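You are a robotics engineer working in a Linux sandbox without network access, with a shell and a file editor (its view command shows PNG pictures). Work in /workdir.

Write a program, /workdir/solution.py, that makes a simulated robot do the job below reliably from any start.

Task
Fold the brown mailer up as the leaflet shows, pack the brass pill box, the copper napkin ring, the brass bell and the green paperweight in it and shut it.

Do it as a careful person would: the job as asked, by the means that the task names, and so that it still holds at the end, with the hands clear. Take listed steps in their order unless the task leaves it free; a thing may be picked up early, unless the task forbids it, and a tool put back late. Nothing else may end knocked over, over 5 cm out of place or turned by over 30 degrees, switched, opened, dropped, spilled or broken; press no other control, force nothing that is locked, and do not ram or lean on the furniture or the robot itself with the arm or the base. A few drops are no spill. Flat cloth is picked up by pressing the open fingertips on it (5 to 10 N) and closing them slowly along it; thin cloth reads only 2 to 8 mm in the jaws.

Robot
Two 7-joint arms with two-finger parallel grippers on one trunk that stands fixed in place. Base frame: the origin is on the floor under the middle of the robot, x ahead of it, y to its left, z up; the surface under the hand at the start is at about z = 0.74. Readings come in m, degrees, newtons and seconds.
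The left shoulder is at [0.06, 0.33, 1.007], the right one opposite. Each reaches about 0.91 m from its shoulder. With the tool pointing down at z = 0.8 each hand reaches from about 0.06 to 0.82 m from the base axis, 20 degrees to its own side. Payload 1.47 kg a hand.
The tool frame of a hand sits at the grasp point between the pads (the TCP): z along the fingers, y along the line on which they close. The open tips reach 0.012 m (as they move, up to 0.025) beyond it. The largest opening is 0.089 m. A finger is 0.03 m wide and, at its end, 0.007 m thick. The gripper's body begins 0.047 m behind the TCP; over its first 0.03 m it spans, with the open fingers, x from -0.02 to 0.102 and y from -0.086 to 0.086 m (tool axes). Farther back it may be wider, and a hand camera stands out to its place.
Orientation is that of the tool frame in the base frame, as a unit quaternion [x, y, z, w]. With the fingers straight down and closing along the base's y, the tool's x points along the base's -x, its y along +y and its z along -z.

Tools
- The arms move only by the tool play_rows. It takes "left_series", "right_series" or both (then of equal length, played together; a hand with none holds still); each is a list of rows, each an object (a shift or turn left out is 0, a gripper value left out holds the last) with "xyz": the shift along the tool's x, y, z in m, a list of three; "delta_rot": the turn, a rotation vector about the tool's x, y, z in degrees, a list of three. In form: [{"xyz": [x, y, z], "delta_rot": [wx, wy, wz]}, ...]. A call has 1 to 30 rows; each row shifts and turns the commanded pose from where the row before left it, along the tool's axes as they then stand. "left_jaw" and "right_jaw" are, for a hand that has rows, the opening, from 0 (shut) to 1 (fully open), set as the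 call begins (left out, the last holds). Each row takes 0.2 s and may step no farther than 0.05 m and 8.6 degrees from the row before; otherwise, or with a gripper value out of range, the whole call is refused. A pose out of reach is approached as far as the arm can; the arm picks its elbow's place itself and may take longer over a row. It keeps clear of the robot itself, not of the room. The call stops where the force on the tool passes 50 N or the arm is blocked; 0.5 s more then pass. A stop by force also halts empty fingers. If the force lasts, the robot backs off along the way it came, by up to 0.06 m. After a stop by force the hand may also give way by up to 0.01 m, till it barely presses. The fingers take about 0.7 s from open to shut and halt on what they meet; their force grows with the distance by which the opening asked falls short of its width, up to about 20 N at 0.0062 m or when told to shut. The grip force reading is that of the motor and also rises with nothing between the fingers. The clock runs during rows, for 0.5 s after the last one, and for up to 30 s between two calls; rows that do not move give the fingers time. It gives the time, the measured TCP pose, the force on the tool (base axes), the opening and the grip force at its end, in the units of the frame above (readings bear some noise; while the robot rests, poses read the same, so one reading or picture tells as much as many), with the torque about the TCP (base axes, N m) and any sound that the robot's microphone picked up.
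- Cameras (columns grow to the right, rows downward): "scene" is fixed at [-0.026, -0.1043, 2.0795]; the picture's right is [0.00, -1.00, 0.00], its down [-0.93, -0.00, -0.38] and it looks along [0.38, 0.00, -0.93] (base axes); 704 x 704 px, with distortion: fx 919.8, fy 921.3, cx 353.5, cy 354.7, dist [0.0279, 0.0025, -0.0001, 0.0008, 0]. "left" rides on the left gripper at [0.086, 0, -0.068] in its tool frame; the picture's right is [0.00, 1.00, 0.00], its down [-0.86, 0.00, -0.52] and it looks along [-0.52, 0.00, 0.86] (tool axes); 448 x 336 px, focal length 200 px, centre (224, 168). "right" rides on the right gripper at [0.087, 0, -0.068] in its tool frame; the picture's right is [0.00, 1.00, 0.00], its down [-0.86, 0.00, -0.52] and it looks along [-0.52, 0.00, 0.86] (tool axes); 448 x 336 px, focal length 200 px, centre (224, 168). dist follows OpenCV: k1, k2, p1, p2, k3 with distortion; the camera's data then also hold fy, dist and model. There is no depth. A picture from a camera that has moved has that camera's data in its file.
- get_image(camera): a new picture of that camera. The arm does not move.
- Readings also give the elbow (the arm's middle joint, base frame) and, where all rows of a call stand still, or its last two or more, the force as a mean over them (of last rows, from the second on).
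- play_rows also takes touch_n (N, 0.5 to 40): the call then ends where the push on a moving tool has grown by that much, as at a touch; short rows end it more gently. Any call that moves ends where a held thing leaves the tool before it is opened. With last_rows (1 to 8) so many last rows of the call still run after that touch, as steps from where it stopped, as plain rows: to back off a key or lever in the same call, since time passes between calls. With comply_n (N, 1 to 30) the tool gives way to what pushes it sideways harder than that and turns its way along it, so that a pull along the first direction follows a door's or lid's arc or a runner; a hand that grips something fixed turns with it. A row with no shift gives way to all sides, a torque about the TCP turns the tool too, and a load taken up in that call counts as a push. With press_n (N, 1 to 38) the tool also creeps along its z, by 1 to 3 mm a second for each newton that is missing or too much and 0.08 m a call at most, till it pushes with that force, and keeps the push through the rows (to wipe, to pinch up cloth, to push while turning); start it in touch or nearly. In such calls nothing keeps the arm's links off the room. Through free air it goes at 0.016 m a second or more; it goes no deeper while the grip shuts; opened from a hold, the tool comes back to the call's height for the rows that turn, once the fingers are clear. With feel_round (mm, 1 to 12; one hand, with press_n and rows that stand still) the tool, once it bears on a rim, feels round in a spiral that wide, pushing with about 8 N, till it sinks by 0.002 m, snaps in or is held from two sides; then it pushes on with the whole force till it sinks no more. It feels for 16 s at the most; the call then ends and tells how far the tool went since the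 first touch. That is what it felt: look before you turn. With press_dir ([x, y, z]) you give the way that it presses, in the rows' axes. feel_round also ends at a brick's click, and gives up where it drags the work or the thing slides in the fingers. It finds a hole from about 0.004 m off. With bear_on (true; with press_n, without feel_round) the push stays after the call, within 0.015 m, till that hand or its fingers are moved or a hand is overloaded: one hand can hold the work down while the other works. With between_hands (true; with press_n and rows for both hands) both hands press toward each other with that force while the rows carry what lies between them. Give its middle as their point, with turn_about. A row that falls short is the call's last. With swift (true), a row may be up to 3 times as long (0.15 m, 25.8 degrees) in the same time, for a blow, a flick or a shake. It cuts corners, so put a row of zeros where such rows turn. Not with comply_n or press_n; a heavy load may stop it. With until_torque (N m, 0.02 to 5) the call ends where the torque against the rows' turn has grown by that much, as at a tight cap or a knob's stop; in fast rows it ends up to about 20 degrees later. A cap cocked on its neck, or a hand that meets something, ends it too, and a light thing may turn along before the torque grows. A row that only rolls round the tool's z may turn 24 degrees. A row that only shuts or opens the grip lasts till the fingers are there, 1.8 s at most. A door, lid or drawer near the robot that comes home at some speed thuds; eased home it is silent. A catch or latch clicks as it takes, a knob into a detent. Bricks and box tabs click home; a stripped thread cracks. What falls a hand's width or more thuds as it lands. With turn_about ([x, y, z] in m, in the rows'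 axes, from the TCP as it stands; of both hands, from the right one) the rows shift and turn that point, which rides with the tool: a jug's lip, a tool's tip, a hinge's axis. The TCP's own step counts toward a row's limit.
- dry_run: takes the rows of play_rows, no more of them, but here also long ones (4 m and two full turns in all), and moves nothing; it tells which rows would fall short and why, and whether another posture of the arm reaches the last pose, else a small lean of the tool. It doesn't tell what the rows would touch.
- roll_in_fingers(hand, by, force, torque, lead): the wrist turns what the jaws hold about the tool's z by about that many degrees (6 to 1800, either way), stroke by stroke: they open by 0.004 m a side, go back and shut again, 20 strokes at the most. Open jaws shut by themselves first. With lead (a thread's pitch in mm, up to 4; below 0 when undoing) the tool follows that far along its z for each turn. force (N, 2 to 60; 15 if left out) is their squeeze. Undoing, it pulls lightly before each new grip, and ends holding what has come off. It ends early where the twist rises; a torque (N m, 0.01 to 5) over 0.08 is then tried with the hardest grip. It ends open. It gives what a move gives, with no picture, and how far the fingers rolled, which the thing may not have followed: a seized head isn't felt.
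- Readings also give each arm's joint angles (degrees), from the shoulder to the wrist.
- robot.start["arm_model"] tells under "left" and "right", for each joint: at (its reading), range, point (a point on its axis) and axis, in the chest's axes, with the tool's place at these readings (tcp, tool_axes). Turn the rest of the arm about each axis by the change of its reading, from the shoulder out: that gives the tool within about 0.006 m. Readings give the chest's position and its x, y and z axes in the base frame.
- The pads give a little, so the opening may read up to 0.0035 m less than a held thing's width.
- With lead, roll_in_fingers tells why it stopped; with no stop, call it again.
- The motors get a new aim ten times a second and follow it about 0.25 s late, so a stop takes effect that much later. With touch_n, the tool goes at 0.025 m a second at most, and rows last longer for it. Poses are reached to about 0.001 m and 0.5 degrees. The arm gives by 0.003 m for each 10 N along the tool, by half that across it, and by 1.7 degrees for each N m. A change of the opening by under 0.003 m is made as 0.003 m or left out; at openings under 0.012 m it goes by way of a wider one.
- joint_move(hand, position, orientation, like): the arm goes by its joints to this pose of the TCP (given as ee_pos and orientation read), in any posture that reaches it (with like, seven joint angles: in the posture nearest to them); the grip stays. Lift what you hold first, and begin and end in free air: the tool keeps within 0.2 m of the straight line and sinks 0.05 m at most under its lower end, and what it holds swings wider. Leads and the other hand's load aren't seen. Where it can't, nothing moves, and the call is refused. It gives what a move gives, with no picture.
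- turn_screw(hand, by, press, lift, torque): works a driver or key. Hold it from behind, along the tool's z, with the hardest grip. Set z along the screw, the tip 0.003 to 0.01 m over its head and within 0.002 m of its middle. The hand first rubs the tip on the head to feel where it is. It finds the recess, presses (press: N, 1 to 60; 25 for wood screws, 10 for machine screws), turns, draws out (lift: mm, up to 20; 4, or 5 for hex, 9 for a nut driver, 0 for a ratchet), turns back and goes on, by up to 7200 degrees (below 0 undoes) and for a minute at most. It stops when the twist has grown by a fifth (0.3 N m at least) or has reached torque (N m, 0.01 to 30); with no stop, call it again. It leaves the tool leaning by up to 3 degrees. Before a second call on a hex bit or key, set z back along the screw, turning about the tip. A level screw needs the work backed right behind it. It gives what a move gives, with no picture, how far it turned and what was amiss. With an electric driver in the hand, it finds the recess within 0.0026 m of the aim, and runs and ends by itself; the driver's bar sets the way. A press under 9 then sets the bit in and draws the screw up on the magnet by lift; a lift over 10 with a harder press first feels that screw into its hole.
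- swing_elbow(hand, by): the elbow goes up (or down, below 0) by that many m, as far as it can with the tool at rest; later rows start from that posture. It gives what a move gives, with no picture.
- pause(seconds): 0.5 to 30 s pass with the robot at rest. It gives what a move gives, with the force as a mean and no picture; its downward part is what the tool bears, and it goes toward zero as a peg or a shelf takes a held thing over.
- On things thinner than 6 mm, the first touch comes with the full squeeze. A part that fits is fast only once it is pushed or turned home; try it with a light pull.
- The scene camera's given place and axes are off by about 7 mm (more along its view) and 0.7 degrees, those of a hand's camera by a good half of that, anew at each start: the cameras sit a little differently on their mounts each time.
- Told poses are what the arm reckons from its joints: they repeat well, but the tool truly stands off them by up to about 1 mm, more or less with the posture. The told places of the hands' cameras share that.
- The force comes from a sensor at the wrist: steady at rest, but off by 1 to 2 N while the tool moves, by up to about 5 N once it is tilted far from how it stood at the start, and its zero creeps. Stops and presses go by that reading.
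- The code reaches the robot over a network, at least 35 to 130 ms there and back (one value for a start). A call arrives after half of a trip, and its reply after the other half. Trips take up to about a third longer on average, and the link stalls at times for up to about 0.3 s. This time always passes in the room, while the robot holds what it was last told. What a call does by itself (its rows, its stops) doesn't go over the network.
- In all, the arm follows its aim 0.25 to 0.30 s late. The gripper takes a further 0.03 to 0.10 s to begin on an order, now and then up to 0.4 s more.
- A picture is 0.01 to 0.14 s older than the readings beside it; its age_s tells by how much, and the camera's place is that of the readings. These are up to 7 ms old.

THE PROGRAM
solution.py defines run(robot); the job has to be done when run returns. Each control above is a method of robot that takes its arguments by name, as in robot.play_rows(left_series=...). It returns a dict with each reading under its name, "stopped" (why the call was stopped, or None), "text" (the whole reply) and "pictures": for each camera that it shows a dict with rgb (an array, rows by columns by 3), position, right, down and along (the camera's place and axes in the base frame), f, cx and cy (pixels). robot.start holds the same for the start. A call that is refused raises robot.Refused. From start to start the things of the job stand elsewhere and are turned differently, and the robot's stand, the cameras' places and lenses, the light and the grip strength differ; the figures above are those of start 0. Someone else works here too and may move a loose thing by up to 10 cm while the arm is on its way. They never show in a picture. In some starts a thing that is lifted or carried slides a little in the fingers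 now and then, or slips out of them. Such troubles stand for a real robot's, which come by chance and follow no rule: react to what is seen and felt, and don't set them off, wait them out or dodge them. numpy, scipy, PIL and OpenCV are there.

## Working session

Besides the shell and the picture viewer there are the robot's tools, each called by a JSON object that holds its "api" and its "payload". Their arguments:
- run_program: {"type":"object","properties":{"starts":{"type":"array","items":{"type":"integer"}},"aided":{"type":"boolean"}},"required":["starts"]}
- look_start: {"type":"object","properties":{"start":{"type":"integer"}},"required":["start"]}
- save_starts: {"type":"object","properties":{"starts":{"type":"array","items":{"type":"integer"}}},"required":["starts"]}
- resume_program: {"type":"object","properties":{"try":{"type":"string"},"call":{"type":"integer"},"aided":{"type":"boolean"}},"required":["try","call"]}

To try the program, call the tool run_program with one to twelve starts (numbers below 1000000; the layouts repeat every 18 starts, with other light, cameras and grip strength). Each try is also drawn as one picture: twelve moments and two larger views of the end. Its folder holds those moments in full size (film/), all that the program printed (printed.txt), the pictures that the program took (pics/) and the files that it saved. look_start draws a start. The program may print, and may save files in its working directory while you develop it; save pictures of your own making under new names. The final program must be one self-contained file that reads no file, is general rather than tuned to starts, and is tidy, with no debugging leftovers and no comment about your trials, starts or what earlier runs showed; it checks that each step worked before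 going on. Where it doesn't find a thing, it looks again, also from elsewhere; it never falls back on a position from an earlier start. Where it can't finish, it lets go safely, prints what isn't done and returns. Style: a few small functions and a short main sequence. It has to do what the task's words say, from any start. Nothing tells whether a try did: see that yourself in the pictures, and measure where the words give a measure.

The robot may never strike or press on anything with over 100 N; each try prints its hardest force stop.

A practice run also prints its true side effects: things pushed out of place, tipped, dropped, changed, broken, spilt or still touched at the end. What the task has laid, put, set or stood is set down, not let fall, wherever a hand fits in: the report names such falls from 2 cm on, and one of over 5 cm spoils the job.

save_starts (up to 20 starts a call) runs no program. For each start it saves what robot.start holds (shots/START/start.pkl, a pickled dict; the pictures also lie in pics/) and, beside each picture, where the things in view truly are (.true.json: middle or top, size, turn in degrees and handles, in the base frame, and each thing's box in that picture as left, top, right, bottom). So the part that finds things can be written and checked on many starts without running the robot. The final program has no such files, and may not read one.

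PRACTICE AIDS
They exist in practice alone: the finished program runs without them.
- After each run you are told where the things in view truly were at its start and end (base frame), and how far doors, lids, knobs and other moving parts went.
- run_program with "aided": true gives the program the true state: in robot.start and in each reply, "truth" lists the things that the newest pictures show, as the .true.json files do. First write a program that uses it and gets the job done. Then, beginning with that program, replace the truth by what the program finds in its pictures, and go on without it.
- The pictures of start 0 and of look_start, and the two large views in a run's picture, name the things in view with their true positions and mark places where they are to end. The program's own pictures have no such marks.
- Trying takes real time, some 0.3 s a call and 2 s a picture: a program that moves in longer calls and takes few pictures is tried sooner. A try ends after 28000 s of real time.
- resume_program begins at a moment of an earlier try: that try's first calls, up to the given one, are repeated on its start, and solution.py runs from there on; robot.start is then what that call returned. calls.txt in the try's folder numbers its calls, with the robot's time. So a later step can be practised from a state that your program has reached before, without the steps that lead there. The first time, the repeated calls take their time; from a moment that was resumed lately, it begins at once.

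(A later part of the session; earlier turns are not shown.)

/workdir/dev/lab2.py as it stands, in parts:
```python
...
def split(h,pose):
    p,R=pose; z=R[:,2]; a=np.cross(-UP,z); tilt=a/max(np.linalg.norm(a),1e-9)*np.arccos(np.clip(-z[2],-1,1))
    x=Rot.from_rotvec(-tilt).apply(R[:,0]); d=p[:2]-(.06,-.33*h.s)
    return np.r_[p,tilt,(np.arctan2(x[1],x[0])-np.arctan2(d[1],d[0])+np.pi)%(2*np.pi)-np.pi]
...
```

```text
truly, parts that move: brown mailer right inner wall turns from 90 (shut) to 0 (open) degrees: 0 at the start, 0 to 110.6 on the way, 93.1 at the end; brown mailer right wall top turns from 90 (shut) to 0 (open) degrees: 0 at the start, -0.2 to 86.8 on the way, 86.2 at the end; brown mailer left front ear turns from 90 (shut) to 0 (open) degrees: -0 at the start, -0 to 172 on the way, 89.5 at the end; brown mailer right outer wall turns from 90 (shut) to 0 (open) degrees: -0 at the start, -2.7 to 90.2 on the way, 89.5 at the end; brown mailer front wall turns from 90 (shut) to 0 (open) degrees: 0 at the start, -0.6 to 91.8 on the way, 89.1 at the end; brown mailer right front ear turns from 90 (shut) to 0 (open) degrees: -0 at the start, -0 to 172 on the way, 89.5 at the end; brown mailer right back ear turns from 90 (shut) to 0 (open) degrees: 0 at the start, 0 to 166.4 on the way, 89.5 at the end; brown mailer left outer wall turns from 90 (shut) to 0 (open) degrees: -0 at the start, -0 to 90.4 on the way, 89.5 at the end
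pack_one: a ware could not be picked up
pack_one: a ware could not be picked up
pack_one: a ware could not be picked up
pack_one: a ware could not be picked up
pack_one: a ware could not be picked up
pack_one: a ware could not be picked up
Stopped (a ware could not be picked up). Not done: pack ware 2 of 4; pack ware 3 of 4; pack ware 4 of 4; fold the left wing in; fold the right wing in; crease the tuck flap; shut the lid

start 39: the program ran to its end; ended at 939 s after 577 calls; force stops 0; side effects: none; picture: runs/096_start39/film.png
truly, at the start (base frame, m): brown mailer middle [0.548, -0.088, 0.741], turned -80.0 degrees; brass pill box middle [0.646, 0.232, 0.751], turned 98.0 degrees; brown mailer inside top [0.552, -0.087, 0.743], turned -80.0 degrees; copper napkin ring middle [0.692, 0.135, 0.753], turned -45.0 degrees; brass bell middle [0.495, -0.316, 0.756], turned 8.0 degrees; green paperweight middle [0.713, -0.273, 0.749], turned 150.0 degrees; brown mailer left inner wall middle [0.517, 0.097, 0.741], turned to 0.0 degrees (shut 90.0, open 0.0); brown mailer left wall top middle [0.522, 0.065, 0.741], turned to 0.0 degrees (shut 90.0, open 0.0); brown mailer left outer wall middle [0.528, 0.033, 0.741], turned to -0.0 degrees (shut 90.0, open 0.0); brown mailer right front ear middle [0.482, -0.216, 0.741], turned to -0.0 degrees (shut 90.0, open 0.0); brown mailer left front ear middle [0.443, 0.013, 0.741], turned to -0.0 degrees (shut 90.0, open 0.0); brown mailer front wall middle [0.461, -0.102, 0.741], turned to 0.0 degrees (shut 90.0, open 0.0); brown mailer left back ear middle [0.614, 0.041, 0.741], turned to 0.0 degrees (shut 90.0, open 0.0); brown mailer right outer wall middle [0.568, -0.208, 0.741], turned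 to -0.0 degrees (shut 90.0, open 0.0); brown mailer right wall top middle [0.574, -0.24, 0.741], turned to 0.0 degrees (shut 90.0, open 0.0); brown mailer right inner wall middle [0.579, -0.272, 0.741], turned to 0.0 degrees (shut 90.0, open 0.0)
truly, at the end (base frame, m): brown mailer right wall top middle [0.511, -0.096, 0.8], turned to 86.9 degrees (shut 90.0, open 0.0); brown mailer left wall top middle [0.522, 0.084, 0.799], turned to 91.4 degrees (shut 90.0, open 0.0); brown mailer right lid wing middle [0.511, -0.088, 0.777], turned to 89.1 degrees (shut 90.0, open 0.0); brown mailer left lid wing middle [0.52, 0.076, 0.777], turned to 90.5 degrees (shut 90.0, open 0.0); brown mailer right outer wall middle [0.511, -0.1, 0.771], turned to 89.5 degrees (shut 90.0, open 0.0); brown mailer left outer wall middle [0.522, 0.087, 0.771], turned to 89.5 degrees (shut 90.0, open 0.0); brown mailer right inner wall middle [0.511, -0.092, 0.771], turned to 92.4 degrees (shut 90.0, open 0.0); brown mailer left inner wall middle [0.521, 0.08, 0.771], turned to 87.9 degrees (shut 90.0, open 0.0); brown mailer lid middle [0.517, -0.006, 0.799], turned to 89.6 degrees (shut 90.0, open 0.0); brown mailer tuck flap middle [0.46, -0.003, 0.772], turned to 90.0 degrees (shut 90.0, open 0.0); brown mailer front wall middle [0.457, -0.003, 0.77], turned to 89.1 degrees (shut 90.0, open 0.0); brown mailer back wall middle [0.575, -0.01, 0.771], turned to 91.2 degrees (shut 90.0, open 0.0)
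truly, parts that move: brown mailer left inner wall turns from 90 (shut) to 0 (open) degrees: 0 at the start, 0 to 100.1 on the way, 87.9 at the end; brown mailer left wall top turns from 90 (shut) to 0 (open) degrees: 0 at the start, 0 to 99.4 on the way, 91.4 at the end; brown mailer left outer wall turns from 90 (shut) to 0 (open) degrees: -0 at the start, -0 to 90.4 on the way, 89.5 at the end; brown mailer right front ear turns from 90 (shut) to 0 (open) degrees: -0 at the start, -0 to 171.5 on the way, 89.5 at the end; brown mailer left front ear turns from 90 (shut) to 0 (open) degrees: -0 at the start, -0.1 to 172 on the way, 89.5 at the end; brown mailer front wall turns from 90 (shut) to 0 (open) degrees: 0 at the start, -1.3 to 91.3 on the way, 89.1 at the end; brown mailer left back ear turns from 90 (shut) to 0 (open) degrees: 0 at the start, 0 to 167.3 on the way, 89.5 at the end; brown mailer right outer wall turns from 90 (shut) to 0 (open) degrees: -0 at the start, -2.2 to 90.4 on the way, 89.5 at the end
clear_space: a ware slipped out of the fingers
The mailer is folded, packed and shut.

start 40: the program ran to its end; ended at 854 s after 556 calls; force stops 0; side effects: none; picture: runs/096_start40/film.png
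truly, at the start (base frame, m): brown mailer middle [0.479, -0.027, 0.741], turned 16.0 degrees; brass pill box middle [0.412, 0.369, 0.751], turned 113.0 degrees; brown mailer inside top [0.478, -0.023, 0.743], turned 16.0 degrees; copper napkin ring middle [0.738, 0.095, 0.753], turned -118.0 degrees; brass bell middle [0.49, -0.242, 0.756], turned -176.0 degrees; green paperweight middle [0.314, -0.187, 0.749], turned -12.0 degrees; brown mailer lid middle [0.431, 0.141, 0.741], turned to -0.0 degrees (shut 90.0, open 0.0); brown mailer tuck flap middle [0.408, 0.22, 0.741], turned to -0.0 degrees (shut 90.0, open 0.0); brown mailer back wall middle [0.455, 0.058, 0.741], turned to -0.0 degrees (shut 90.0, open 0.0); brown mailer right lid wing middle [0.53, 0.17, 0.741], turned to 0.0 degrees (shut 90.0, open 0.0); brown mailer left front ear middle [0.391, -0.142, 0.741], turned to -0.0 degrees (shut 90.0, open 0.0); brown mailer left lid wing middle [0.331, 0.114, 0.741], turned to 0.0 degrees (shut 90.0, open 0.0); brown mailer front wall middle [0.503, -0.111, 0.741], turned to 0.0 degrees (shut 90.0, open 0.0); brown mailer right back ear middle [0.567, 0.088, 0.741], turned to 0.0 degrees (shut 90.0, open 0.0); brown mailer left outer wall middle [0.361, -0.061, 0.741], turned to -0.0 degrees (shut 90.0, open 0.0); brown mailer left back ear middle [0.344, 0.025, 0.741], turned to 0.0 degrees (shut 90.0, open 0.0)
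truly, at the end (base frame, m): brown mailer left wall top middle [0.517, 0.082, 0.8], turned to 89.6 degrees (shut 90.0, open 0.0); brown mailer right wall top middle [0.525, -0.098, 0.8], turned to 87.7 degrees (shut 90.0, open 0.0); brown mailer left lid wing middle [0.516, 0.074, 0.777], turned to 88.9 degrees (shut 90.0, open 0.0); brown mailer left outer wall middle [0.516, 0.085, 0.771], turned to 89.5 degrees (shut 90.0, open 0.0); brown mailer right lid wing middle [0.524, -0.09, 0.777], turned to 90.5 degrees (shut 90.0, open 0.0); brown mailer left inner wall middle [0.517, 0.078, 0.771], turned to 89.7 degrees (shut 90.0, open 0.0); brown mailer right outer wall middle [0.525, -0.102, 0.771], turned to 89.5 degrees (shut 90.0, open 0.0); brown mailer right inner wall middle [0.524, -0.094, 0.771], turned to 91.6 degrees (shut 90.0, open 0.0); brown mailer lid middle [0.521, -0.008, 0.798], turned to 89.9 degrees (shut 90.0, open 0.0); brown mailer tuck flap middle [0.464, -0.011, 0.772], turned to 89.7 degrees (shut 90.0, open 0.0); brown mailer front wall middle [0.461, -0.011, 0.77], turned to 89.1 degrees (shut 90.0, open 0.0); brown mailer back wall middle [0.579, -0.005, 0.771], turned to 91.3 degrees (shut 90.0, open 0.0); leaflet middle [0.852, -0.198, 0.873], turned -89.0 degrees
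truly, parts that move: brown mailer lid turns from 90 (shut) to 0 (open) degrees: -0 at the start, -4.6 to 89.9 on the way, 89.9 at the end; brown mailer tuck flap turns from 90 (shut) to 0 (open) degrees: -0 at the start, -0.5 to 116.9 on the way, 89.7 at the end; brown mailer back wall turns from 90 (shut) to 0 (open) degrees: -0 at the start, -0 to 91.8 on the way, 91.3 at the end; brown mailer right lid wing turns from 90 (shut) to 0 (open) degrees: 0 at the start, -9.5 to 172 on the way, 90.5 at the end; brown mailer left front ear turns from 90 (shut) to 0 (open) degrees: -0 at the start, -0.4 to 172 on the way, 89.5 at the end; brown mailer left lid wing turns from 90 (shut) to 0 (open) degrees: 0 at the start, -4.1 to 172 on the way, 88.9 at the end; brown mailer front wall turns from 90 (shut) to 0 (open) degrees: 0 at the start, -0.5 to 90 on the way, 89.1 at the end; brown mailer right back ear turns from 90 (shut) to 0 (open) degrees: 0 at the start, 0 to 167.2 on the way, 89.5 at the end
The mailer is folded, packed and shut.

start 41: the program ran to its end; ended at 802 s after 495 calls; force stops 0; side effects: none; picture: runs/096_start41/film.png
truly, at the start (base frame, m): brown mailer middle [0.389, 0.058, 0.741], turned -98.0 degrees; brass pill box middle [0.541, 0.345, 0.751], turned 23.0 degrees; brown mailer inside top [0.393, 0.057, 0.743], turned -98.0 degrees; copper napkin ring middle [0.633, 0.234, 0.753], turned -73.0 degrees; brass bell middle [0.364, -0.337, 0.756], turned -38.0 degrees; green paperweight middle [0.531, -0.288, 0.749], turned -11.0 degrees; brown mailer left wall top middle [0.41, 0.211, 0.741], turned to 0.0 degrees (shut 90.0, open 0.0); brown mailer left outer wall middle [0.406, 0.179, 0.741], turned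 to -0.0 degrees (shut 90.0, open 0.0); brown mailer right inner wall middle [0.363, -0.127, 0.741], turned to 0.0 degrees (shut 90.0, open 0.0); brown mailer right back ear middle [0.459, -0.069, 0.741], turned to 0.0 degrees (shut 90.0, open 0.0); brown mailer left inner wall middle [0.415, 0.243, 0.741], turned to 0.0 degrees (shut 90.0, open 0.0); brown mailer right wall top middle [0.367, -0.095, 0.741], turned to 0.0 degrees (shut 90.0, open 0.0); brown mailer right outer wall middle [0.372, -0.063, 0.741], turned to -0.0 degrees (shut 90.0, open 0.0); brown mailer left back ear middle [0.491, 0.161, 0.741], turned to 0.0 degrees (shut 90.0, open 0.0); brown mailer left front ear middle [0.319, 0.185, 0.741], turned to -0.0 degrees (shut 90.0, open 0.0); brown mailer right lid wing middle [0.548, -0.069, 0.741], turned to 0.0 degrees (shut 90.0, open 0.0)
truly, at the end (base frame, m): brown mailer middle [0.521, -0.006, 0.741], turned -90.0 degrees; brown mailer left wall top middle [0.52, 0.084, 0.8], turned to 90.4 degrees (shut 90.0, open 0.0); brown mailer right wall top middle [0.521, -0.096, 0.799], turned to 91.3 degrees (shut 90.0, open 0.0); brown mailer left lid wing middle [0.52, 0.077, 0.778], turned to 88.9 degrees (shut 90.0, open 0.0); brown mailer right lid wing middle [0.52, -0.088, 0.778], turned to 88.9 degrees (shut 90.0, open 0.0); brown mailer left outer wall middle [0.52, 0.088, 0.771], turned to 89.5 degrees (shut 90.0, open 0.0); brown mailer right outer wall middle [0.521, -0.099, 0.771], turned to 89.5 degrees (shut 90.0, open 0.0); brown mailer left inner wall middle [0.52, 0.081, 0.771], turned to 88.9 degrees (shut 90.0, open 0.0); brown mailer right inner wall middle [0.521, -0.092, 0.771], turned to 88.0 degrees (shut 90.0, open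 0.0); brown mailer lid middle [0.521, -0.006, 0.799], turned to 89.4 degrees (shut 90.0, open 0.0); brown mailer tuck flap middle [0.464, -0.006, 0.773], turned to 90.2 degrees (shut 90.0, open 0.0); brown mailer front wall middle [0.461, -0.006, 0.77], turned to 89.2 degrees (shut 90.0, open 0.0); brown mailer back wall middle [0.579, -0.005, 0.771], turned to 91.2 degrees (shut 90.0, open 0.0); leaflet middle [0.768, -0.315, 0.873], turned -87.0 degrees
truly, parts that move: brown mailer left wall top turns from 90 (shut) to 0 (open) degrees: 0 at the start, 0 to 99.6 on the way, 90.4 at the end; brown mailer left outer wall turns from 90 (shut) to 0 (open) degrees: -0 at the start, -0 to 90.4 on the way, 89.5 at the end; brown mailer right inner wall turns from 90 (shut) to 0 (open) degrees: 0 at the start, 0 to 105.2 on the way, 88 at the end; brown mailer right back ear turns from 90 (shut) to 0 (open) degrees: 0 at the start, 0 to 165.8 on the way, 89.5 at the end; brown mailer left inner wall turns from 90 (shut) to 0 (open) degrees: 0 at the start, 0 to 108.8 on the way, 88.9 at the end; brown mailer right wall top turns from 90 (shut) to 0 (open) degrees: 0 at the start, -0.1 to 99.8 on the way, 91.3 at the end; brown mailer right outer wall turns from 90 (shut) to 0 (open) degrees: -0 at the start, -2.2 to 90.4 on the way, 89.5 at the end; brown mailer left back ear turns from 90 (shut) to 0 (open) degrees: 0 at the start, 0 to 167.6 on the way, 89.5 at the end
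The mailer is folded, packed and shut.

start 42: the program ran to its end; ended at 927 s after 632 calls; force stops 0; side effects: none; picture: runs/096_start42/film.png
truly, at the start (base frame, m): brown mailer middle [0.47, -0.044, 0.741], turned -79.0 degrees; brass pill box middle [0.466, 0.224, 0.751], turned -125.0 degrees; brown mailer inside top [0.474, -0.043, 0.743], turned -79.0 degrees; copper napkin ring middle [0.555, 0.22, 0.753], turned -91.0 degrees; brass bell middle [0.437, -0.351, 0.756], turned 24.0 degrees; green paperweight middle [0.639, -0.302, 0.749], turned 136.0 degrees; brown mailer left wall top middle [0.44, 0.108, 0.741], turned to 0.0 degrees (shut 90.0, open 0.0); brown mailer left inner wall middle [0.433, 0.139, 0.741], turned to 0.0 degrees (shut 90.0, open 0.0); brown mailer left outer wall middle [0.446, 0.076, 0.741], turned to -0.0 degrees (shut 90.0, open 0.0); brown mailer left back ear middle [0.532, 0.087, 0.741], turned to 0.0 degrees (shut 90.0, open 0.0); brown mailer right front ear middle [0.408, -0.175, 0.741], turned to -0.0 degrees (shut 90.0, open 0.0); brown mailer right outer wall middle [0.494, -0.164, 0.741], turned to -0.0 degrees (shut 90.0, open 0.0); brown mailer right wall top middle [0.501, -0.196, 0.741], turned to 0.0 degrees (shut 90.0, open 0.0); brown mailer left front ear middle [0.362, 0.053, 0.741], turned to -0.0 degrees (shut 90.0, open 0.0); brown mailer right inner wall middle [0.507, -0.227, 0.741], turned to 0.0 degrees (shut 90.0, open 0.0); brown mailer left lid wing middle [0.622, 0.092, 0.741], turned to 0.0 degrees (shut 90.0, open 0.0)
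truly, at the end (base frame, m): brown mailer middle [0.505, 0.004, 0.741], turned -89.0 degrees; copper napkin ring middle [0.47, 0.053, 0.756], turned -77.0 degrees; brown mailer left wall top middle [0.504, 0.094, 0.8], turned to 89.9 degrees (shut 90.0, open 0.0); brown mailer right wall top middle [0.507, -0.086, 0.799], turned to 90.7 degrees (shut 90.0, open 0.0); brown mailer left lid wing middle [0.5, 0.086, 0.79], turned to 90.5 degrees (shut 90.0, open 0.0); brown mailer right lid wing middle [0.503, -0.078, 0.79], turned to 88.6 degrees (shut 90.0, open 0.0); brown mailer left outer wall middle [0.503, 0.098, 0.771], turned to 89.5 degrees (shut 90.0, open 0.0); brown mailer right outer wall middle [0.507, -0.089, 0.771], turned to 89.5 degrees (shut 90.0, open 0.0); brown mailer left inner wall middle [0.504, 0.091, 0.771], turned to 89.3 degrees (shut 90.0, open 0.0); brown mailer lid middle [0.507, 0.004, 0.81], turned to 77.9 degrees (shut 90.0, open 0.0); brown mailer tuck flap middle [0.45, 0.003, 0.795], turned to 98.9 degrees (shut 90.0, open 0.0); brown mailer front wall middle [0.446, 0.003, 0.77], turned to 88.8 degrees (shut 90.0, open 0.0); brown mailer back wall middle [0.564, 0.005, 0.771], turned to 91.3 degrees (shut 90.0, open 0.0); leaflet middle [0.866, -0.22, 0.873], turned -93.0 degrees
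truly, parts that move: brown mailer left wall top turns from 90 (shut) to 0 (open) degrees: 0 at the start, 0 to 99.4 on the way, 89.9 at the end; brown mailer left inner wall turns from 90 (shut) to 0 (open) degrees: 0 at the start, 0 to 98.6 on the way, 89.3 at the end; brown mailer left outer wall turns from 90 (shut) to 0 (open) degrees: -0 at the start, -0 to 90.4 on the way, 89.5 at the end; brown mailer left back ear turns from 90 (shut) to 0 (open) degrees: 0 at the start, 0 to 167.7 on the way, 89.5 at the end; brown mailer right front ear turns from 90 (shut) to 0 (open) degrees: -0 at the start, -0.2 to 172 on the way, 89.5 at the end; brown mailer right outer wall turns from 90 (shut) to 0 (open) degrees: -0 at the start, -1 to 90.4 on the way, 89.5 at the end; brown mailer right wall top turns from 90 (shut) to 0 (open) degrees: 0 at the start, -1.3 to 99.6 on the way, 90.7 at the end; brown mailer left front ear turns from 90 (shut) to 0 (open) degrees: -0 at the start, -0.1 to 172 on the way, 89.5 at the end
pack_one: a ware slipped out of the fingers
pack_one: the ware is not in the box
The mailer is folded, packed and shut.

start 43: the program ran to its end; ended at 777 s after 505 calls; force stops 0; side effects: none; picture: runs/096_start43/film.png
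truly, at the start (base frame, m): brown mailer middle [0.412, 0.024, 0.741], turned -91.0 degrees; brass pill box middle [0.402, 0.344, 0.751], turned -30.0 degrees; brown mailer inside top [0.416, 0.024, 0.743], turned -91.0 degrees; copper napkin ring middle [0.633, 0.324, 0.753], turned 86.0 degrees; brass bell middle [0.414, -0.265, 0.756], turned -72.0 degrees; green paperweight middle [0.666, -0.212, 0.749], turned 12.0 degrees; brown mailer left inner wall middle [0.415, 0.211, 0.741], turned to 0.0 degrees (shut 90.0, open 0.0); brown mailer left wall top middle [0.415, 0.179, 0.741], turned to 0.0 degrees (shut 90.0, open 0.0); brown mailer left outer wall middle [0.414, 0.147, 0.741], turned to -0.0 degrees (shut 90.0, open 0.0); brown mailer left back ear middle [0.501, 0.139, 0.741], turned to 0.0 degrees (shut 90.0, open 0.0); brown mailer left front ear middle [0.327, 0.142, 0.741], turned to -0.0 degrees (shut 90.0, open 0.0); brown mailer left lid wing middle [0.589, 0.124, 0.741], turned to 0.0 degrees (shut 90.0, open 0.0); brown mailer right outer wall middle [0.41, -0.098, 0.741], turned to -0.0 degrees (shut 90.0, open 0.0); brown mailer right wall top middle [0.409, -0.131, 0.741], turned to 0.0 degrees (shut 90.0, open 0.0); brown mailer right front ear middle [0.323, -0.09, 0.741], turned to -0.0 degrees (shut 90.0, open 0.0); brown mailer right inner wall middle [0.408, -0.162, 0.741], turned to 0.0 degrees (shut 90.0, open 0.0)
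truly, at the end (base frame, m): brown mailer left wall top middle [0.51, 0.089, 0.8], turned to 88.8 degrees (shut 90.0, open 0.0); brown mailer right wall top middle [0.519, -0.091, 0.799], turned to 90.6 degrees (shut 90.0, open 0.0); brown mailer left lid wing middle [0.509, 0.081, 0.778], turned to 90.5 degrees (shut 90.0, open 0.0); brown mailer left outer wall middle [0.51, 0.093, 0.771], turned to 89.5 degrees (shut 90.0, open 0.0); brown mailer right lid wing middle [0.518, -0.082, 0.778], turned to 90.5 degrees (shut 90.0, open 0.0); brown mailer left inner wall middle [0.51, 0.086, 0.771], turned to 90.5 degrees (shut 90.0, open 0.0); brown mailer right outer wall middle [0.519, -0.094, 0.771], turned to 89.5 degrees (shut 90.0, open 0.0); brown mailer right inner wall middle [0.519, -0.087, 0.771], turned to 88.7 degrees (shut 90.0, open 0.0); brown mailer lid middle [0.515, -0.001, 0.8], turned to 88.5 degrees (shut 90.0, open 0.0); brown mailer tuck flap middle [0.458, -0.004, 0.774], turned to 91.1 degrees (shut 90.0, open 0.0); brown mailer front wall middle [0.455, -0.004, 0.77], turned to 89.1 degrees (shut 90.0, open 0.0); brown mailer back wall middle [0.573, 0.002, 0.771], turned to 91.3 degrees (shut 90.0, open 0.0); leaflet middle [0.836, -0.144, 0.873], turned -87.0 degrees
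truly, parts that move: brown mailer left inner wall turns from 90 (shut) to 0 (open) degrees: 0 at the start, 0 to 108.8 on the way, 90.5 at the end; brown mailer left wall top turns from 90 (shut) to 0 (open) degrees: 0 at the start, 0 to 99.6 on the way, 88.8 at the end; brown mailer left outer wall turns from 90 (shut) to 0 (open) degrees: -0 at the start, -0 to 90.4 on the way, 89.5 at the end; brown mailer left back ear turns from 90 (shut) to 0 (open) degrees: 0 at the start, 0 to 167.1 on the way, 89.5 at the end; brown mailer left front ear turns from 90 (shut) to 0 (open) degrees: -0 at the start, -0.2 to 172 on the way, 89.5 at the end; brown mailer left lid wing turns from 90 (shut) to 0 (open) degrees: 0 at the start, -4 to 172 on the way, 90.5 at the end; brown mailer right outer wall turns from 90 (shut) to 0 (open) degrees: -0 at the start, -2.1 to 90.4 on the way, 89.5 at the end; brown mailer right wall top turns from 90 (shut) to 0 (open) degrees: 0 at the start, -0.1 to 99.6 on the way, 90.6 at the end
The mailer is folded, packed and shut.

start 44: the program ran to its end; ended at 884 s after 541 calls; force stops 0; side effects: none; picture: runs/096_start44/film.png
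truly, at the start (base frame, m): brown mailer middle [0.369, 0.006, 0.741], turned -97.0 degrees; brass pill box middle [0.313, 0.256, 0.751], turned -72.0 degrees; brown mailer inside top [0.373, 0.006, 0.743], turned -97.0 degrees; copper napkin ring middle [0.544, 0.254, 0.753], turned 61.0 degrees; brass bell middle [0.313, -0.269, 0.756], turned -142.0 degrees; green paperweight middle [0.522, -0.256, 0.749], turned 108.0 degrees; brown mailer left lid wing middle [0.557, 0.086, 0.741], turned to 0.0 degrees (shut 90.0, open 0.0); brown mailer left back ear middle [0.47, 0.11, 0.741], turned to 0.0 degrees (shut 90.0, open 0.0); brown mailer left inner wall middle [0.393, 0.191, 0.741], turned to 0.0 degrees (shut 90.0, open 0.0); brown mailer left wall top middle [0.389, 0.16, 0.741], turned to 0.0 degrees (shut 90.0, open 0.0); brown mailer left outer wall middle [0.385, 0.128, 0.741], turned to -0.0 degrees (shut 90.0, open 0.0); brown mailer right back ear middle [0.441, -0.12, 0.741], turned to 0.0 degrees (shut 90.0, open 0.0); brown mailer right inner wall middle [0.346, -0.179, 0.741], turned to 0.0 degrees (shut 90.0, open 0.0); brown mailer right wall top middle [0.35, -0.148, 0.741], turned to 0.0 degrees (shut 90.0, open 0.0); brown mailer lid middle [0.542, -0.016, 0.741], turned to -0.0 degrees (shut 90.0, open 0.0); brown mailer right outer wall middle [0.354, -0.115, 0.741], turned to -0.0 degrees (shut 90.0, open 0.0)
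truly, at the end (base frame, m): brown mailer left wall top middle [0.52, 0.078, 0.8], turned to 89.4 degrees (shut 90.0, open 0.0); brown mailer right wall top middle [0.523, -0.102, 0.8], turned to 87.2 degrees (shut 90.0, open 0.0); brown mailer left lid wing middle [0.519, 0.07, 0.778], turned to 88.9 degrees (shut 90.0, open 0.0); brown mailer left outer wall middle [0.52, 0.081, 0.771], turned to 89.5 degrees (shut 90.0, open 0.0); brown mailer right lid wing middle [0.522, -0.094, 0.778], turned to 90.6 degrees (shut 90.0, open 0.0); brown mailer right outer wall middle [0.523, -0.106, 0.771], turned to 89.5 degrees (shut 90.0, open 0.0); brown mailer left inner wall middle [0.52, 0.074, 0.771], turned to 89.8 degrees (shut 90.0, open 0.0); brown mailer right inner wall middle [0.523, -0.099, 0.771], turned to 92.1 degrees (shut 90.0, open 0.0); brown mailer lid middle [0.522, -0.012, 0.799], turned to 88.9 degrees (shut 90.0, open 0.0); brown mailer tuck flap middle [0.465, -0.013, 0.774], turned to 90.7 degrees (shut 90.0, open 0.0); brown mailer front wall middle [0.462, -0.013, 0.77], turned to 89.1 degrees (shut 90.0, open 0.0); brown mailer back wall middle [0.58, -0.011, 0.771], turned to 91.3 degrees (shut 90.0, open 0.0); leaflet middle [0.793, -0.455, 0.873], turned -85.0 degrees
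truly, parts that move: brown mailer left lid wing turns from 90 (shut) to 0 (open) degrees: 0 at the start, -4 to 172 on the way, 88.9 at the end; brown mailer left back ear turns from 90 (shut) to 0 (open) degrees: 0 at the start, 0 to 168 on the way, 89.5 at the end; brown mailer left inner wall turns from 90 (shut) to 0 (open) degrees: 0 at the start, 0 to 107.3 on the way, 89.8 at the end; brown mailer left wall top turns from 90 (shut) to 0 (open) degrees: 0 at the start, 0 to 99.5 on the way, 89.4 at the end; brown mailer left outer wall turns from 90 (shut) to 0 (open) degrees: -0 at the start, -0 to 90.4 on the way, 89.5 at the end; brown mailer right back ear turns from 90 (shut) to 0 (open) degrees: 0 at the start, 0 to 169.3 on the way, 89.5 at the end; brown mailer right inner wall turns from 90 (shut) to 0 (open) degrees: 0 at the start, 0 to 110.6 on the way, 92.1 at the end; brown mailer right wall top turns from 90 (shut) to 0 (open) degrees: 0 at the start, -1.1 to 87.3 on the way, 87.2 at the end
The mailer is folded, packed and shut.

start 45: the program ran to its end; ended at 863 s after 551 calls; force stops 0; side effects: none; picture: runs/096_start45/film.png
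truly, at the start (base frame, m): brown mailer middle [0.503, 0.032, 0.741], turned -90.0 degrees; brass pill box middle [0.368, 0.261, 0.751], turned -66.0 degrees; brown mailer inside top [0.507, 0.032, 0.743], turned -90.0 degrees; copper napkin ring middle [0.635, 0.288, 0.753], turned 90.0 degrees; brass bell middle [0.603, -0.317, 0.756], turned -58.0 degrees; green paperweight middle [0.495, -0.286, 0.749], turned -23.0 degrees; brown mailer right inner wall middle [0.504, -0.155, 0.741], turned to 0.0 degrees (shut 90.0, open 0.0); brown mailer right front ear middle [0.417, -0.085, 0.741], turned to -0.0 degrees (shut 90.0, open 0.0); brown mailer right wall top middle [0.504, -0.123, 0.741], turned to 0.0 degrees (shut 90.0, open 0.0); brown mailer right outer wall middle [0.504, -0.091, 0.741], turned to -0.0 degrees (shut 90.0, open 0.0); brown mailer left front ear middle [0.416, 0.147, 0.741], turned to -0.0 degrees (shut 90.0, open 0.0); brown mailer left wall top middle [0.502, 0.186, 0.741], turned to 0.0 degrees (shut 90.0, open 0.0); brown mailer left inner wall middle [0.502, 0.218, 0.741], turned to 0.0 degrees (shut 90.0, open 0.0); brown mailer left outer wall middle [0.502, 0.154, 0.741], turned to -0.0 degrees (shut 90.0, open 0.0); brown mailer right back ear middle [0.591, -0.084, 0.741], turned to 0.0 degrees (shut 90.0, open 0.0); brown mailer front wall middle [0.415, 0.031, 0.741], turned to 0.0 degrees (shut 90.0, open 0.0)
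truly, at the end (base frame, m): brown mailer left wall top middle [0.504, 0.086, 0.8], turned to 88.4 degrees (shut 90.0, open 0.0); brown mailer right wall top middle [0.52, -0.093, 0.8], turned to 87.8 degrees (shut 90.0, open 0.0); brown mailer left outer wall middle [0.504, 0.09, 0.771], turned to 89.5 degrees (shut 90.0, open 0.0); brown mailer left lid wing middle [0.505, 0.078, 0.777], turned to 90.7 degrees (shut 90.0, open 0.0); brown mailer left inner wall middle [0.505, 0.082, 0.771], turned to 90.8 degrees (shut 90.0, open 0.0); brown mailer right lid wing middle [0.519, -0.086, 0.777], turned to 88.9 degrees (shut 90.0, open 0.0); brown mailer right outer wall middle [0.52, -0.097, 0.771], turned to 89.5 degrees (shut 90.0, open 0.0); brown mailer right inner wall middle [0.52, -0.09, 0.771], turned to 91.5 degrees (shut 90.0, open 0.0); brown mailer lid middle [0.512, -0.004, 0.798], turned to 90.2 degrees (shut 90.0, open 0.0); brown mailer tuck flap middle [0.456, -0.009, 0.771], turned to 89.3 degrees (shut 90.0, open 0.0); brown mailer front wall middle [0.453, -0.009, 0.77], turned to 89.1 degrees (shut 90.0, open 0.0); brown mailer back wall middle [0.57, 0.002, 0.771], turned to 91.3 degrees (shut 90.0, open 0.0); leaflet middle [0.798, -0.332, 0.873], turned -85.0 degrees
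truly, parts that move: brown mailer right inner wall turns from 90 (shut) to 0 (open) degrees: 0 at the start, 0 to 111 on the way, 91.5 at the end; brown mailer right front ear turns from 90 (shut) to 0 (open) degrees: -0 at the start, -0 to 172 on the way, 89.5 at the end; brown mailer right wall top turns from 90 (shut) to 0 (open) degrees: 0 at the start, -0.8 to 87.9 on the way, 87.8 at the end; brown mailer right outer wall turns from 90 (shut) to 0 (open) degrees: -0 at the start, -0 to 90.4 on the way, 89.5 at the end; brown mailer left front ear turns from 90 (shut) to 0 (open) degrees: -0 at the start, -0 to 172 on the way, 89.5 at the end; brown mailer left wall top turns from 90 (shut) to 0 (open) degrees: 0 at the start, 0 to 99.5 on the way, 88.4 at the end; brown mailer left inner wall turns from 90 (shut) to 0 (open) degrees: 0 at the start, 0 to 109.1 on the way, 90.8 at the end; brown mailer left outer wall turns from 90 (shut) to 0 (open) degrees: -0 at the start, -0 to 90.4 on the way, 89.5 at the end
pack_one: a ware slipped out of the fingers
The mailer is folded, packed and shut.

start 46: the program ran to its end; ended at 817 s after 529 calls; force stops 0; side effects: none; picture: runs/096_start46/film.png
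truly, at the start (base frame, m): brown mailer middle [0.426, 0.106, 0.741], turned -113.0 degrees; brass pill box middle [0.597, 0.401, 0.751], turned -68.0 degrees; brown mailer inside top [0.429, 0.105, 0.743], turned -113.0 degrees; copper napkin ring middle [0.428, 0.376, 0.753], turned 23.0 degrees; brass bell middle [0.408, -0.28, 0.756], turned 13.0 degrees; green paperweight middle [0.606, -0.184, 0.749], turned -15.0 degrees; brown mailer left front ear middle [0.39, 0.246, 0.741], turned to -0.0 degrees (shut 90.0, open 0.0); brown mailer left outer wall middle [0.473, 0.219, 0.741], turned to -0.0 degrees (shut 90.0, open 0.0); brown mailer left wall top middle [0.485, 0.249, 0.741], turned to 0.0 degrees (shut 90.0, open 0.0); brown mailer left inner wall middle [0.497, 0.279, 0.741], turned to 0.0 degrees (shut 90.0, open 0.0); brown mailer right inner wall middle [0.354, -0.066, 0.741], turned to 0.0 degrees (shut 90.0, open 0.0); brown mailer right wall top middle [0.366, -0.037, 0.741], turned to 0.0 degrees (shut 90.0, open 0.0); brown mailer front wall middle [0.345, 0.14, 0.741], turned to 0.0 degrees (shut 90.0, open 0.0); brown mailer right outer wall middle [0.379, -0.007, 0.741], turned to -0.0 degrees (shut 90.0, open 0.0); brown mailer right back ear middle [0.461, -0.034, 0.741], turned to 0.0 degrees (shut 90.0, open 0.0); brown mailer right front ear middle [0.301, 0.032, 0.741], turned to -0.0 degrees (shut 90.0, open 0.0)
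truly, at the end (base frame, m): brown mailer left wall top middle [0.512, 0.085, 0.799], turned to 93.4 degrees (shut 90.0, open 0.0); brown mailer right wall top middle [0.522, -0.096, 0.8], turned to 88.9 degrees (shut 90.0, open 0.0); brown mailer left lid wing middle [0.511, 0.076, 0.779], turned to 90.4 degrees (shut 90.0, open 0.0); brown mailer left outer wall middle [0.512, 0.088, 0.771], turned to 89.5 degrees (shut 90.0, open 0.0); brown mailer right lid wing middle [0.521, -0.087, 0.779], turned to 90.5 degrees (shut 90.0, open 0.0); brown mailer left inner wall middle [0.512, 0.081, 0.771], turned to 85.9 degrees (shut 90.0, open 0.0); brown mailer right outer wall middle [0.523, -0.099, 0.771], turned to 89.5 degrees (shut 90.0, open 0.0); brown mailer right inner wall middle [0.522, -0.092, 0.771], turned to 90.4 degrees (shut 90.0, open 0.0); brown mailer lid middle [0.517, -0.006, 0.801], turned to 87.4 degrees (shut 90.0, open 0.0); brown mailer tuck flap middle [0.461, -0.009, 0.777], turned to 92.1 degrees (shut 90.0, open 0.0); brown mailer front wall middle [0.458, -0.009, 0.77], turned to 89.1 degrees (shut 90.0, open 0.0); brown mailer back wall middle [0.575, -0.002, 0.771], turned to 91.3 degrees (shut 90.0, open 0.0); leaflet middle [0.852, -0.231, 0.873], turned -86.0 degrees
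truly, parts that move: brown mailer left front ear turns from 90 (shut) to 0 (open) degrees: -0 at the start, -0.1 to 172 on the way, 89.5 at the end; brown mailer left outer wall turns from 90 (shut) to 0 (open) degrees: -0 at the start, -0 to 90.4 on the way, 89.5 at the end; brown mailer left wall top turns from 90 (shut) to 0 (open) degrees: 0 at the start, 0 to 99.4 on the way, 93.4 at the end; brown mailer left inner wall turns from 90 (shut) to 0 (open) degrees: 0 at the start, 0 to 98.7 on the way, 85.9 at the end; brown mailer right inner wall turns from 90 (shut) to 0 (open) degrees: 0 at the start, 0 to 109.2 on the way, 90.4 at the end; brown mailer right wall top turns from 90 (shut) to 0 (open) degrees: 0 at the start, -0.1 to 99.7 on the way, 88.9 at the end; brown mailer front wall turns from 90 (shut) to 0 (open) degrees: 0 at the start, -0.9 to 89.8 on the way, 89.1 at the end; brown mailer right outer wall turns from 90 (shut) to 0 (open) degrees: -0 at the start, -2.3 to 90.4 on the way, 89.5 at the end
The mailer is folded, packed and shut.

start 47: the program ran to its end; ended at 794 s after 508 calls; force stops 0; side effects: none; picture: runs/096_start47/film.png
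truly, at the start (base frame, m): brown mailer middle [0.367, 0.01, 0.741], turned -90.0 degrees; brass pill box middle [0.605, 0.221, 0.751], turned 147.0 degrees; brown mailer inside top [0.371, 0.01, 0.743], turned -90.0 degrees; copper napkin ring middle [0.496, 0.245, 0.753], turned -14.0 degrees; brass bell middle [0.344, -0.344, 0.756], turned 35.0 degrees; green paperweight middle [0.459, -0.334, 0.749], turned -57.0 degrees; brown mailer left back ear middle [0.453, 0.127, 0.741], turned to 0.0 degrees (shut 90.0, open 0.0); brown mailer left outer wall middle [0.366, 0.132, 0.741], turned to -0.0 degrees (shut 90.0, open 0.0); brown mailer left wall top middle [0.366, 0.165, 0.741], turned to 0.0 degrees (shut 90.0, open 0.0); leaflet middle [0.703, -0.346, 0.873], turned -91.0 degrees; brown mailer left inner wall middle [0.366, 0.197, 0.741], turned to 0.0 degrees (shut 90.0, open 0.0); brown mailer left lid wing middle [0.542, 0.114, 0.741], turned to 0.0 degrees (shut 90.0, open 0.0); brown mailer back wall middle [0.455, 0.011, 0.741], turned to -0.0 degrees (shut 90.0, open 0.0); brown mailer right inner wall middle [0.368, -0.177, 0.741], turned to 0.0 degrees (shut 90.0, open 0.0); brown mailer left front ear middle [0.28, 0.125, 0.741], turned to -0.0 degrees (shut 90.0, open 0.0); brown mailer right back ear middle [0.455, -0.106, 0.741], turned to 0.0 degrees (shut 90.0, open 0.0)
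truly, at the end (base frame, m): brown mailer left wall top middle [0.511, 0.085, 0.8], turned to 88.8 degrees (shut 90.0, open 0.0); brown mailer right wall top middle [0.519, -0.095, 0.8], turned to 88.7 degrees (shut 90.0, open 0.0); brown mailer left lid wing middle [0.511, 0.077, 0.778], turned to 88.9 degrees (shut 90.0, open 0.0); brown mailer left outer wall middle [0.511, 0.088, 0.771], turned to 89.5 degrees (shut 90.0, open 0.0); brown mailer right lid wing middle [0.518, -0.087, 0.778], turned to 90.4 degrees (shut 90.0, open 0.0); brown mailer left inner wall middle [0.511, 0.081, 0.771], turned to 90.5 degrees (shut 90.0, open 0.0); brown mailer right outer wall middle [0.519, -0.099, 0.771], turned to 89.5 degrees (shut 90.0, open 0.0); brown mailer right inner wall middle [0.519, -0.092, 0.771], turned to 90.6 degrees (shut 90.0, open 0.0); brown mailer lid middle [0.515, -0.005, 0.799], turned to 89.3 degrees (shut 90.0, open 0.0); brown mailer tuck flap middle [0.459, -0.008, 0.773], turned to 90.3 degrees (shut 90.0, open 0.0); brown mailer front wall middle [0.456, -0.008, 0.77], turned to 89.1 degrees (shut 90.0, open 0.0); brown mailer back wall middle [0.573, -0.003, 0.771], turned to 91.2 degrees (shut 90.0, open 0.0); leaflet middle [0.716, -0.345, 0.873], turned -93.0 degrees
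truly, parts that move: brown mailer left back ear turns from 90 (shut) to 0 (open) degrees: 0 at the start, 0 to 167.9 on the way, 89.5 at the end; brown mailer left outer wall turns from 90 (shut) to 0 (open) degrees: -0 at the start, -0 to 90.4 on the way, 89.5 at the end; brown mailer left wall top turns from 90 (shut) to 0 (open) degrees: 0 at the start, 0 to 99.6 on the way, 88.8 at the end; brown mailer left inner wall turns from 90 (shut) to 0 (open) degrees: 0 at the start, 0 to 108.5 on the way, 90.5 at the end; brown mailer left lid wing turns from 90 (shut) to 0 (open) degrees: 0 at the start, -4 to 172 on the way, 88.9 at the end; brown mailer back wall turns from 90 (shut) to 0 (open) degrees: -0 at the start, -0 to 91.3 on the way, 91.2 at the end; brown mailer right inner wall turns from 90 (shut) to 0 (open) degrees: 0 at the start, 0 to 110 on the way, 90.6 at the end; brown mailer left front ear turns from 90 (shut) to 0 (open) degrees: -0 at the start, -0 to 172 on the way, 89.5 at the end
The mailer is folded, packed and shut.
```

```bash
cd /workdir && head -c 1200 runs/096_start38/calls.txt; echo; ls runs/096_start38/pics | grep png | tr '\n' ' ' | cut -c1-1500; echo; sed -n 335,375p runs/096_start38/calls.txt | cut -c1-160
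```

```text
1 0.8 s play_rows
2 2.2 s joint_move
3 3.4 s joint_move
4 3.5 s get_image
5 3.5 s get_image
6 4.4 s play_rows
7 6.4 s joint_move
8 8.5 s joint_move
9 8.5 s get_image
10 8.6 s get_image
11 9.4 s play_rows
12 11.8 s joint_move
13 14.2 s joint_move
14 14.3 s get_image
15 14.4 s get_image
16 15.2 s play_rows
17 17.8 s joint_move
18 20.4 s joint_move
19 20.4 s get_image
20 20.5 s get_image
21 23.5 s play_rows
22 24.6 s joint_move
23 25.6 s joint_move
24 25.7 s get_image
25 25.8 s get_image
26 30.6 s joint_move
27 33.0 s play_rows
28 33.0 s get_image
29 35.0 s play_rows
30 35.1 s get_image
31 37.3 s play_rows
32 38.1 s play_rows
33 39.6 s play_rows
34 40.4 s play_rows
35 41.6 s play_rows
36 42.4 s play_rows
37 44.3 s play_rows
38 45.7 s play_rows
39 46.7 s play_rows
40 47.9 s play_rows
41 52.5 s joint_move
42 55.3 s play_rows
43 55.4 s get_image
44 57.2 s play_rows
45 57.2 s get_image
46 59.5 s play_rows
47 60.2 s play_rows
48 62.4 s play_rows
49 63.3 s play_rows
50 64.9 s play_rows
51 65.6 s play_rows
52 67.6 s play_rows
53 68.9 s play_rows
54 69.9 s play_rows
55 71.1 s play_rows
56 72.3 s play_rows
57 77.5 s joint_move
58 83.0 s joint_move
59 83.0 s get_image
60 83.1 s get_image
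61 84.
000_left.png 000_right.png 000_scene.png 004_left.png 005_right.png 010_left.png 011_right.png 016_left.png 017_right.png 022_left.png 023_right.png 028_left.png 029_right.png 033_left.png 035_left.png 052_right.png 054_right.png 072_left.png 073_right.png 077_left.png 078_right.png 087_left.png 088_right.png 097_left.png 098_right.png 103_left.png 104_right.png 124_left.png 125_right.png 161_left.png 162_right.png 166_right.png 168_right.png 187_left.png 188_right.png 210_left.png 211_right.png 233_left.png 234_right.png 252_left.png 253_right.png 289_left.png 290_right.png 304_left.png 305_right.png 322_left.png 323_right.png 362_left.png 363_right.png 366_left.png 368_left.png 384_left.png 385_right.png 389_left.png 390_right.png 394_right.png 396_right.png 398_right.png 401_right.png 403_right.png 406_right.png 408_right.png 411_right.png 413_right.png 427_left.png 428_right.png 432_left.png 433_right.png 437_left.png 438_right.png 443_left.png 444_right.png 448_left.png 449_right.png 452_right.png 454_right.png 456_right.png 459_right.png 461_right.png 464_right.png 466_right.png 469_right.png 471_right.png 485_left.png 486_right.png 490_left.png 491_right.png 496_left.png 497_right.png 501_left.png 502_right.png 506_left.png 507_right.png 510_right.png 512_right.png 514_right.png 517_right.png 519_right.png 522_right.png 524_right.png 527_right.png 530_right.png 543_left.png 544_right.png 548_left.png 549_right.png 553_left.png 554_right.png 559_left.png 560_right.png 5

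335 508.3 s play_rows
336 510.0 s play_rows
337 511.2 s play_rows
338 517.0 s joint_move
339 517.9 s joint_move
340 517.9 s get_image
341 518.0 s get_image
342 519.0 s play_rows
343 519.8 s joint_move
344 520.6 s joint_move
345 520.7 s get_image
346 520.8 s get_image
347 525.7 s joint_move
348 528.3 s play_rows
349 528.3 s get_image
350 530.3 s play_rows
351 530.4 s get_image
352 532.3 s play_rows
353 532.4 s get_image
354 534.1 s play_rows
355 535.7 s play_rows
356 535.7 s get_image
357 537.5 s play_rows
358 537.6 s get_image
359 538.6 s play_rows
360 540.1 s play_rows
361 540.2 s get_image
362 542.1 s play_rows
363 542.1 s get_image
364 543.1 s play_rows
365 544.7 s play_rows
366 544.8 s get_image
367 546.6 s play_rows
368 546.6 s get_image
369 547.7 s play_rows
370 548.4 s play_rows
371 549.6 s play_rows
372 551.0 s play_rows
373 551.8 s play_rows
374 552.5 s play_rows
375 553.9 s play_rows
```

View /workdir/runs/096_start38/film.png

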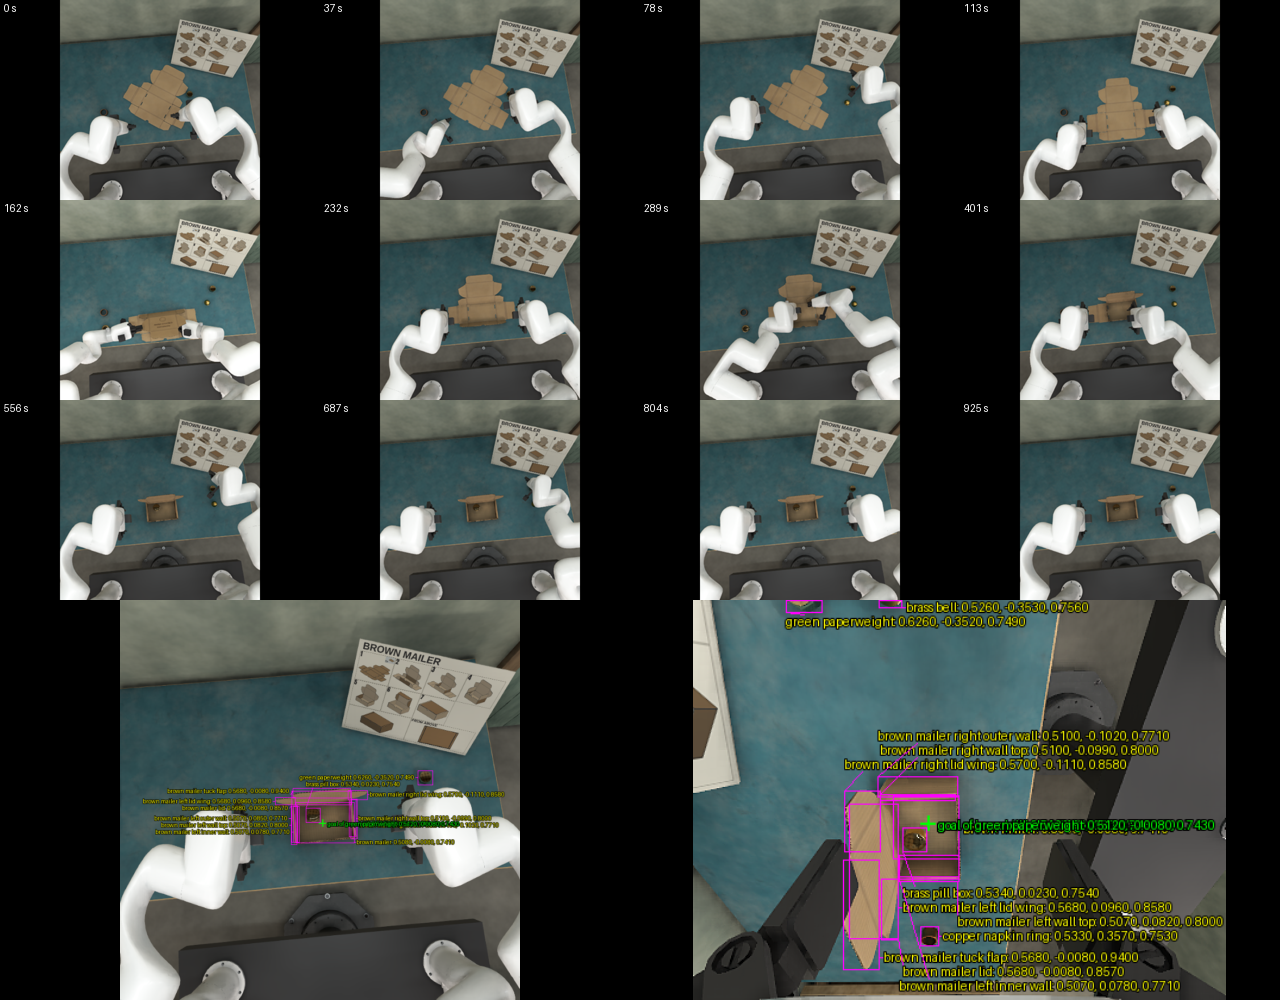

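```bash
cd /workdir && cat > dev/pp.py <<'E'
import sys,glob
from PIL import Image,ImageDraw
# pp.py run cols scale n1 n2 ...
d=glob.glob('/workdir/runs/'+sys.argv[1])[0]; c=int(sys.argv[2]); s=float(sys.argv[3]); ims=[]
for n in sys.argv[4:]:
    f=glob.glob(f'{d}/pics/{int(n):03d}_*.png')[0]; im=Image.open(f).convert('RGB'); ImageDraw.Draw(im).text((5,5),f.split('/')[-1],fill=(255,255,0)); ims.append(im)
w,h=ims[0].size; M=Image.new('RGB',(w*c,h*((len(ims)+c-1)//c)))
for i,im in enumerate(ims): M.paste(im,(i%c*w,i//c*h))
M.resize((int(M.width*s),int(M.height*s))).save('/tmp/m.png')
E
python3 dev/pp.py 096_start38 3 0.9 394 396 398 401 403 406; cat runs/096_start38/pics/394_right.json | head -c 600
```

```text
{"position": [0.5129, -0.3393, 0.9831], "right": [0.7428, 0.6694, 0.0], "down": [0.5749, -0.6379, 0.5124], "along": [0.3431, -0.3807, -0.8588], "f": 200.3, "cx": 224.0, "cy": 168.0, "age_s": 0.041}
```

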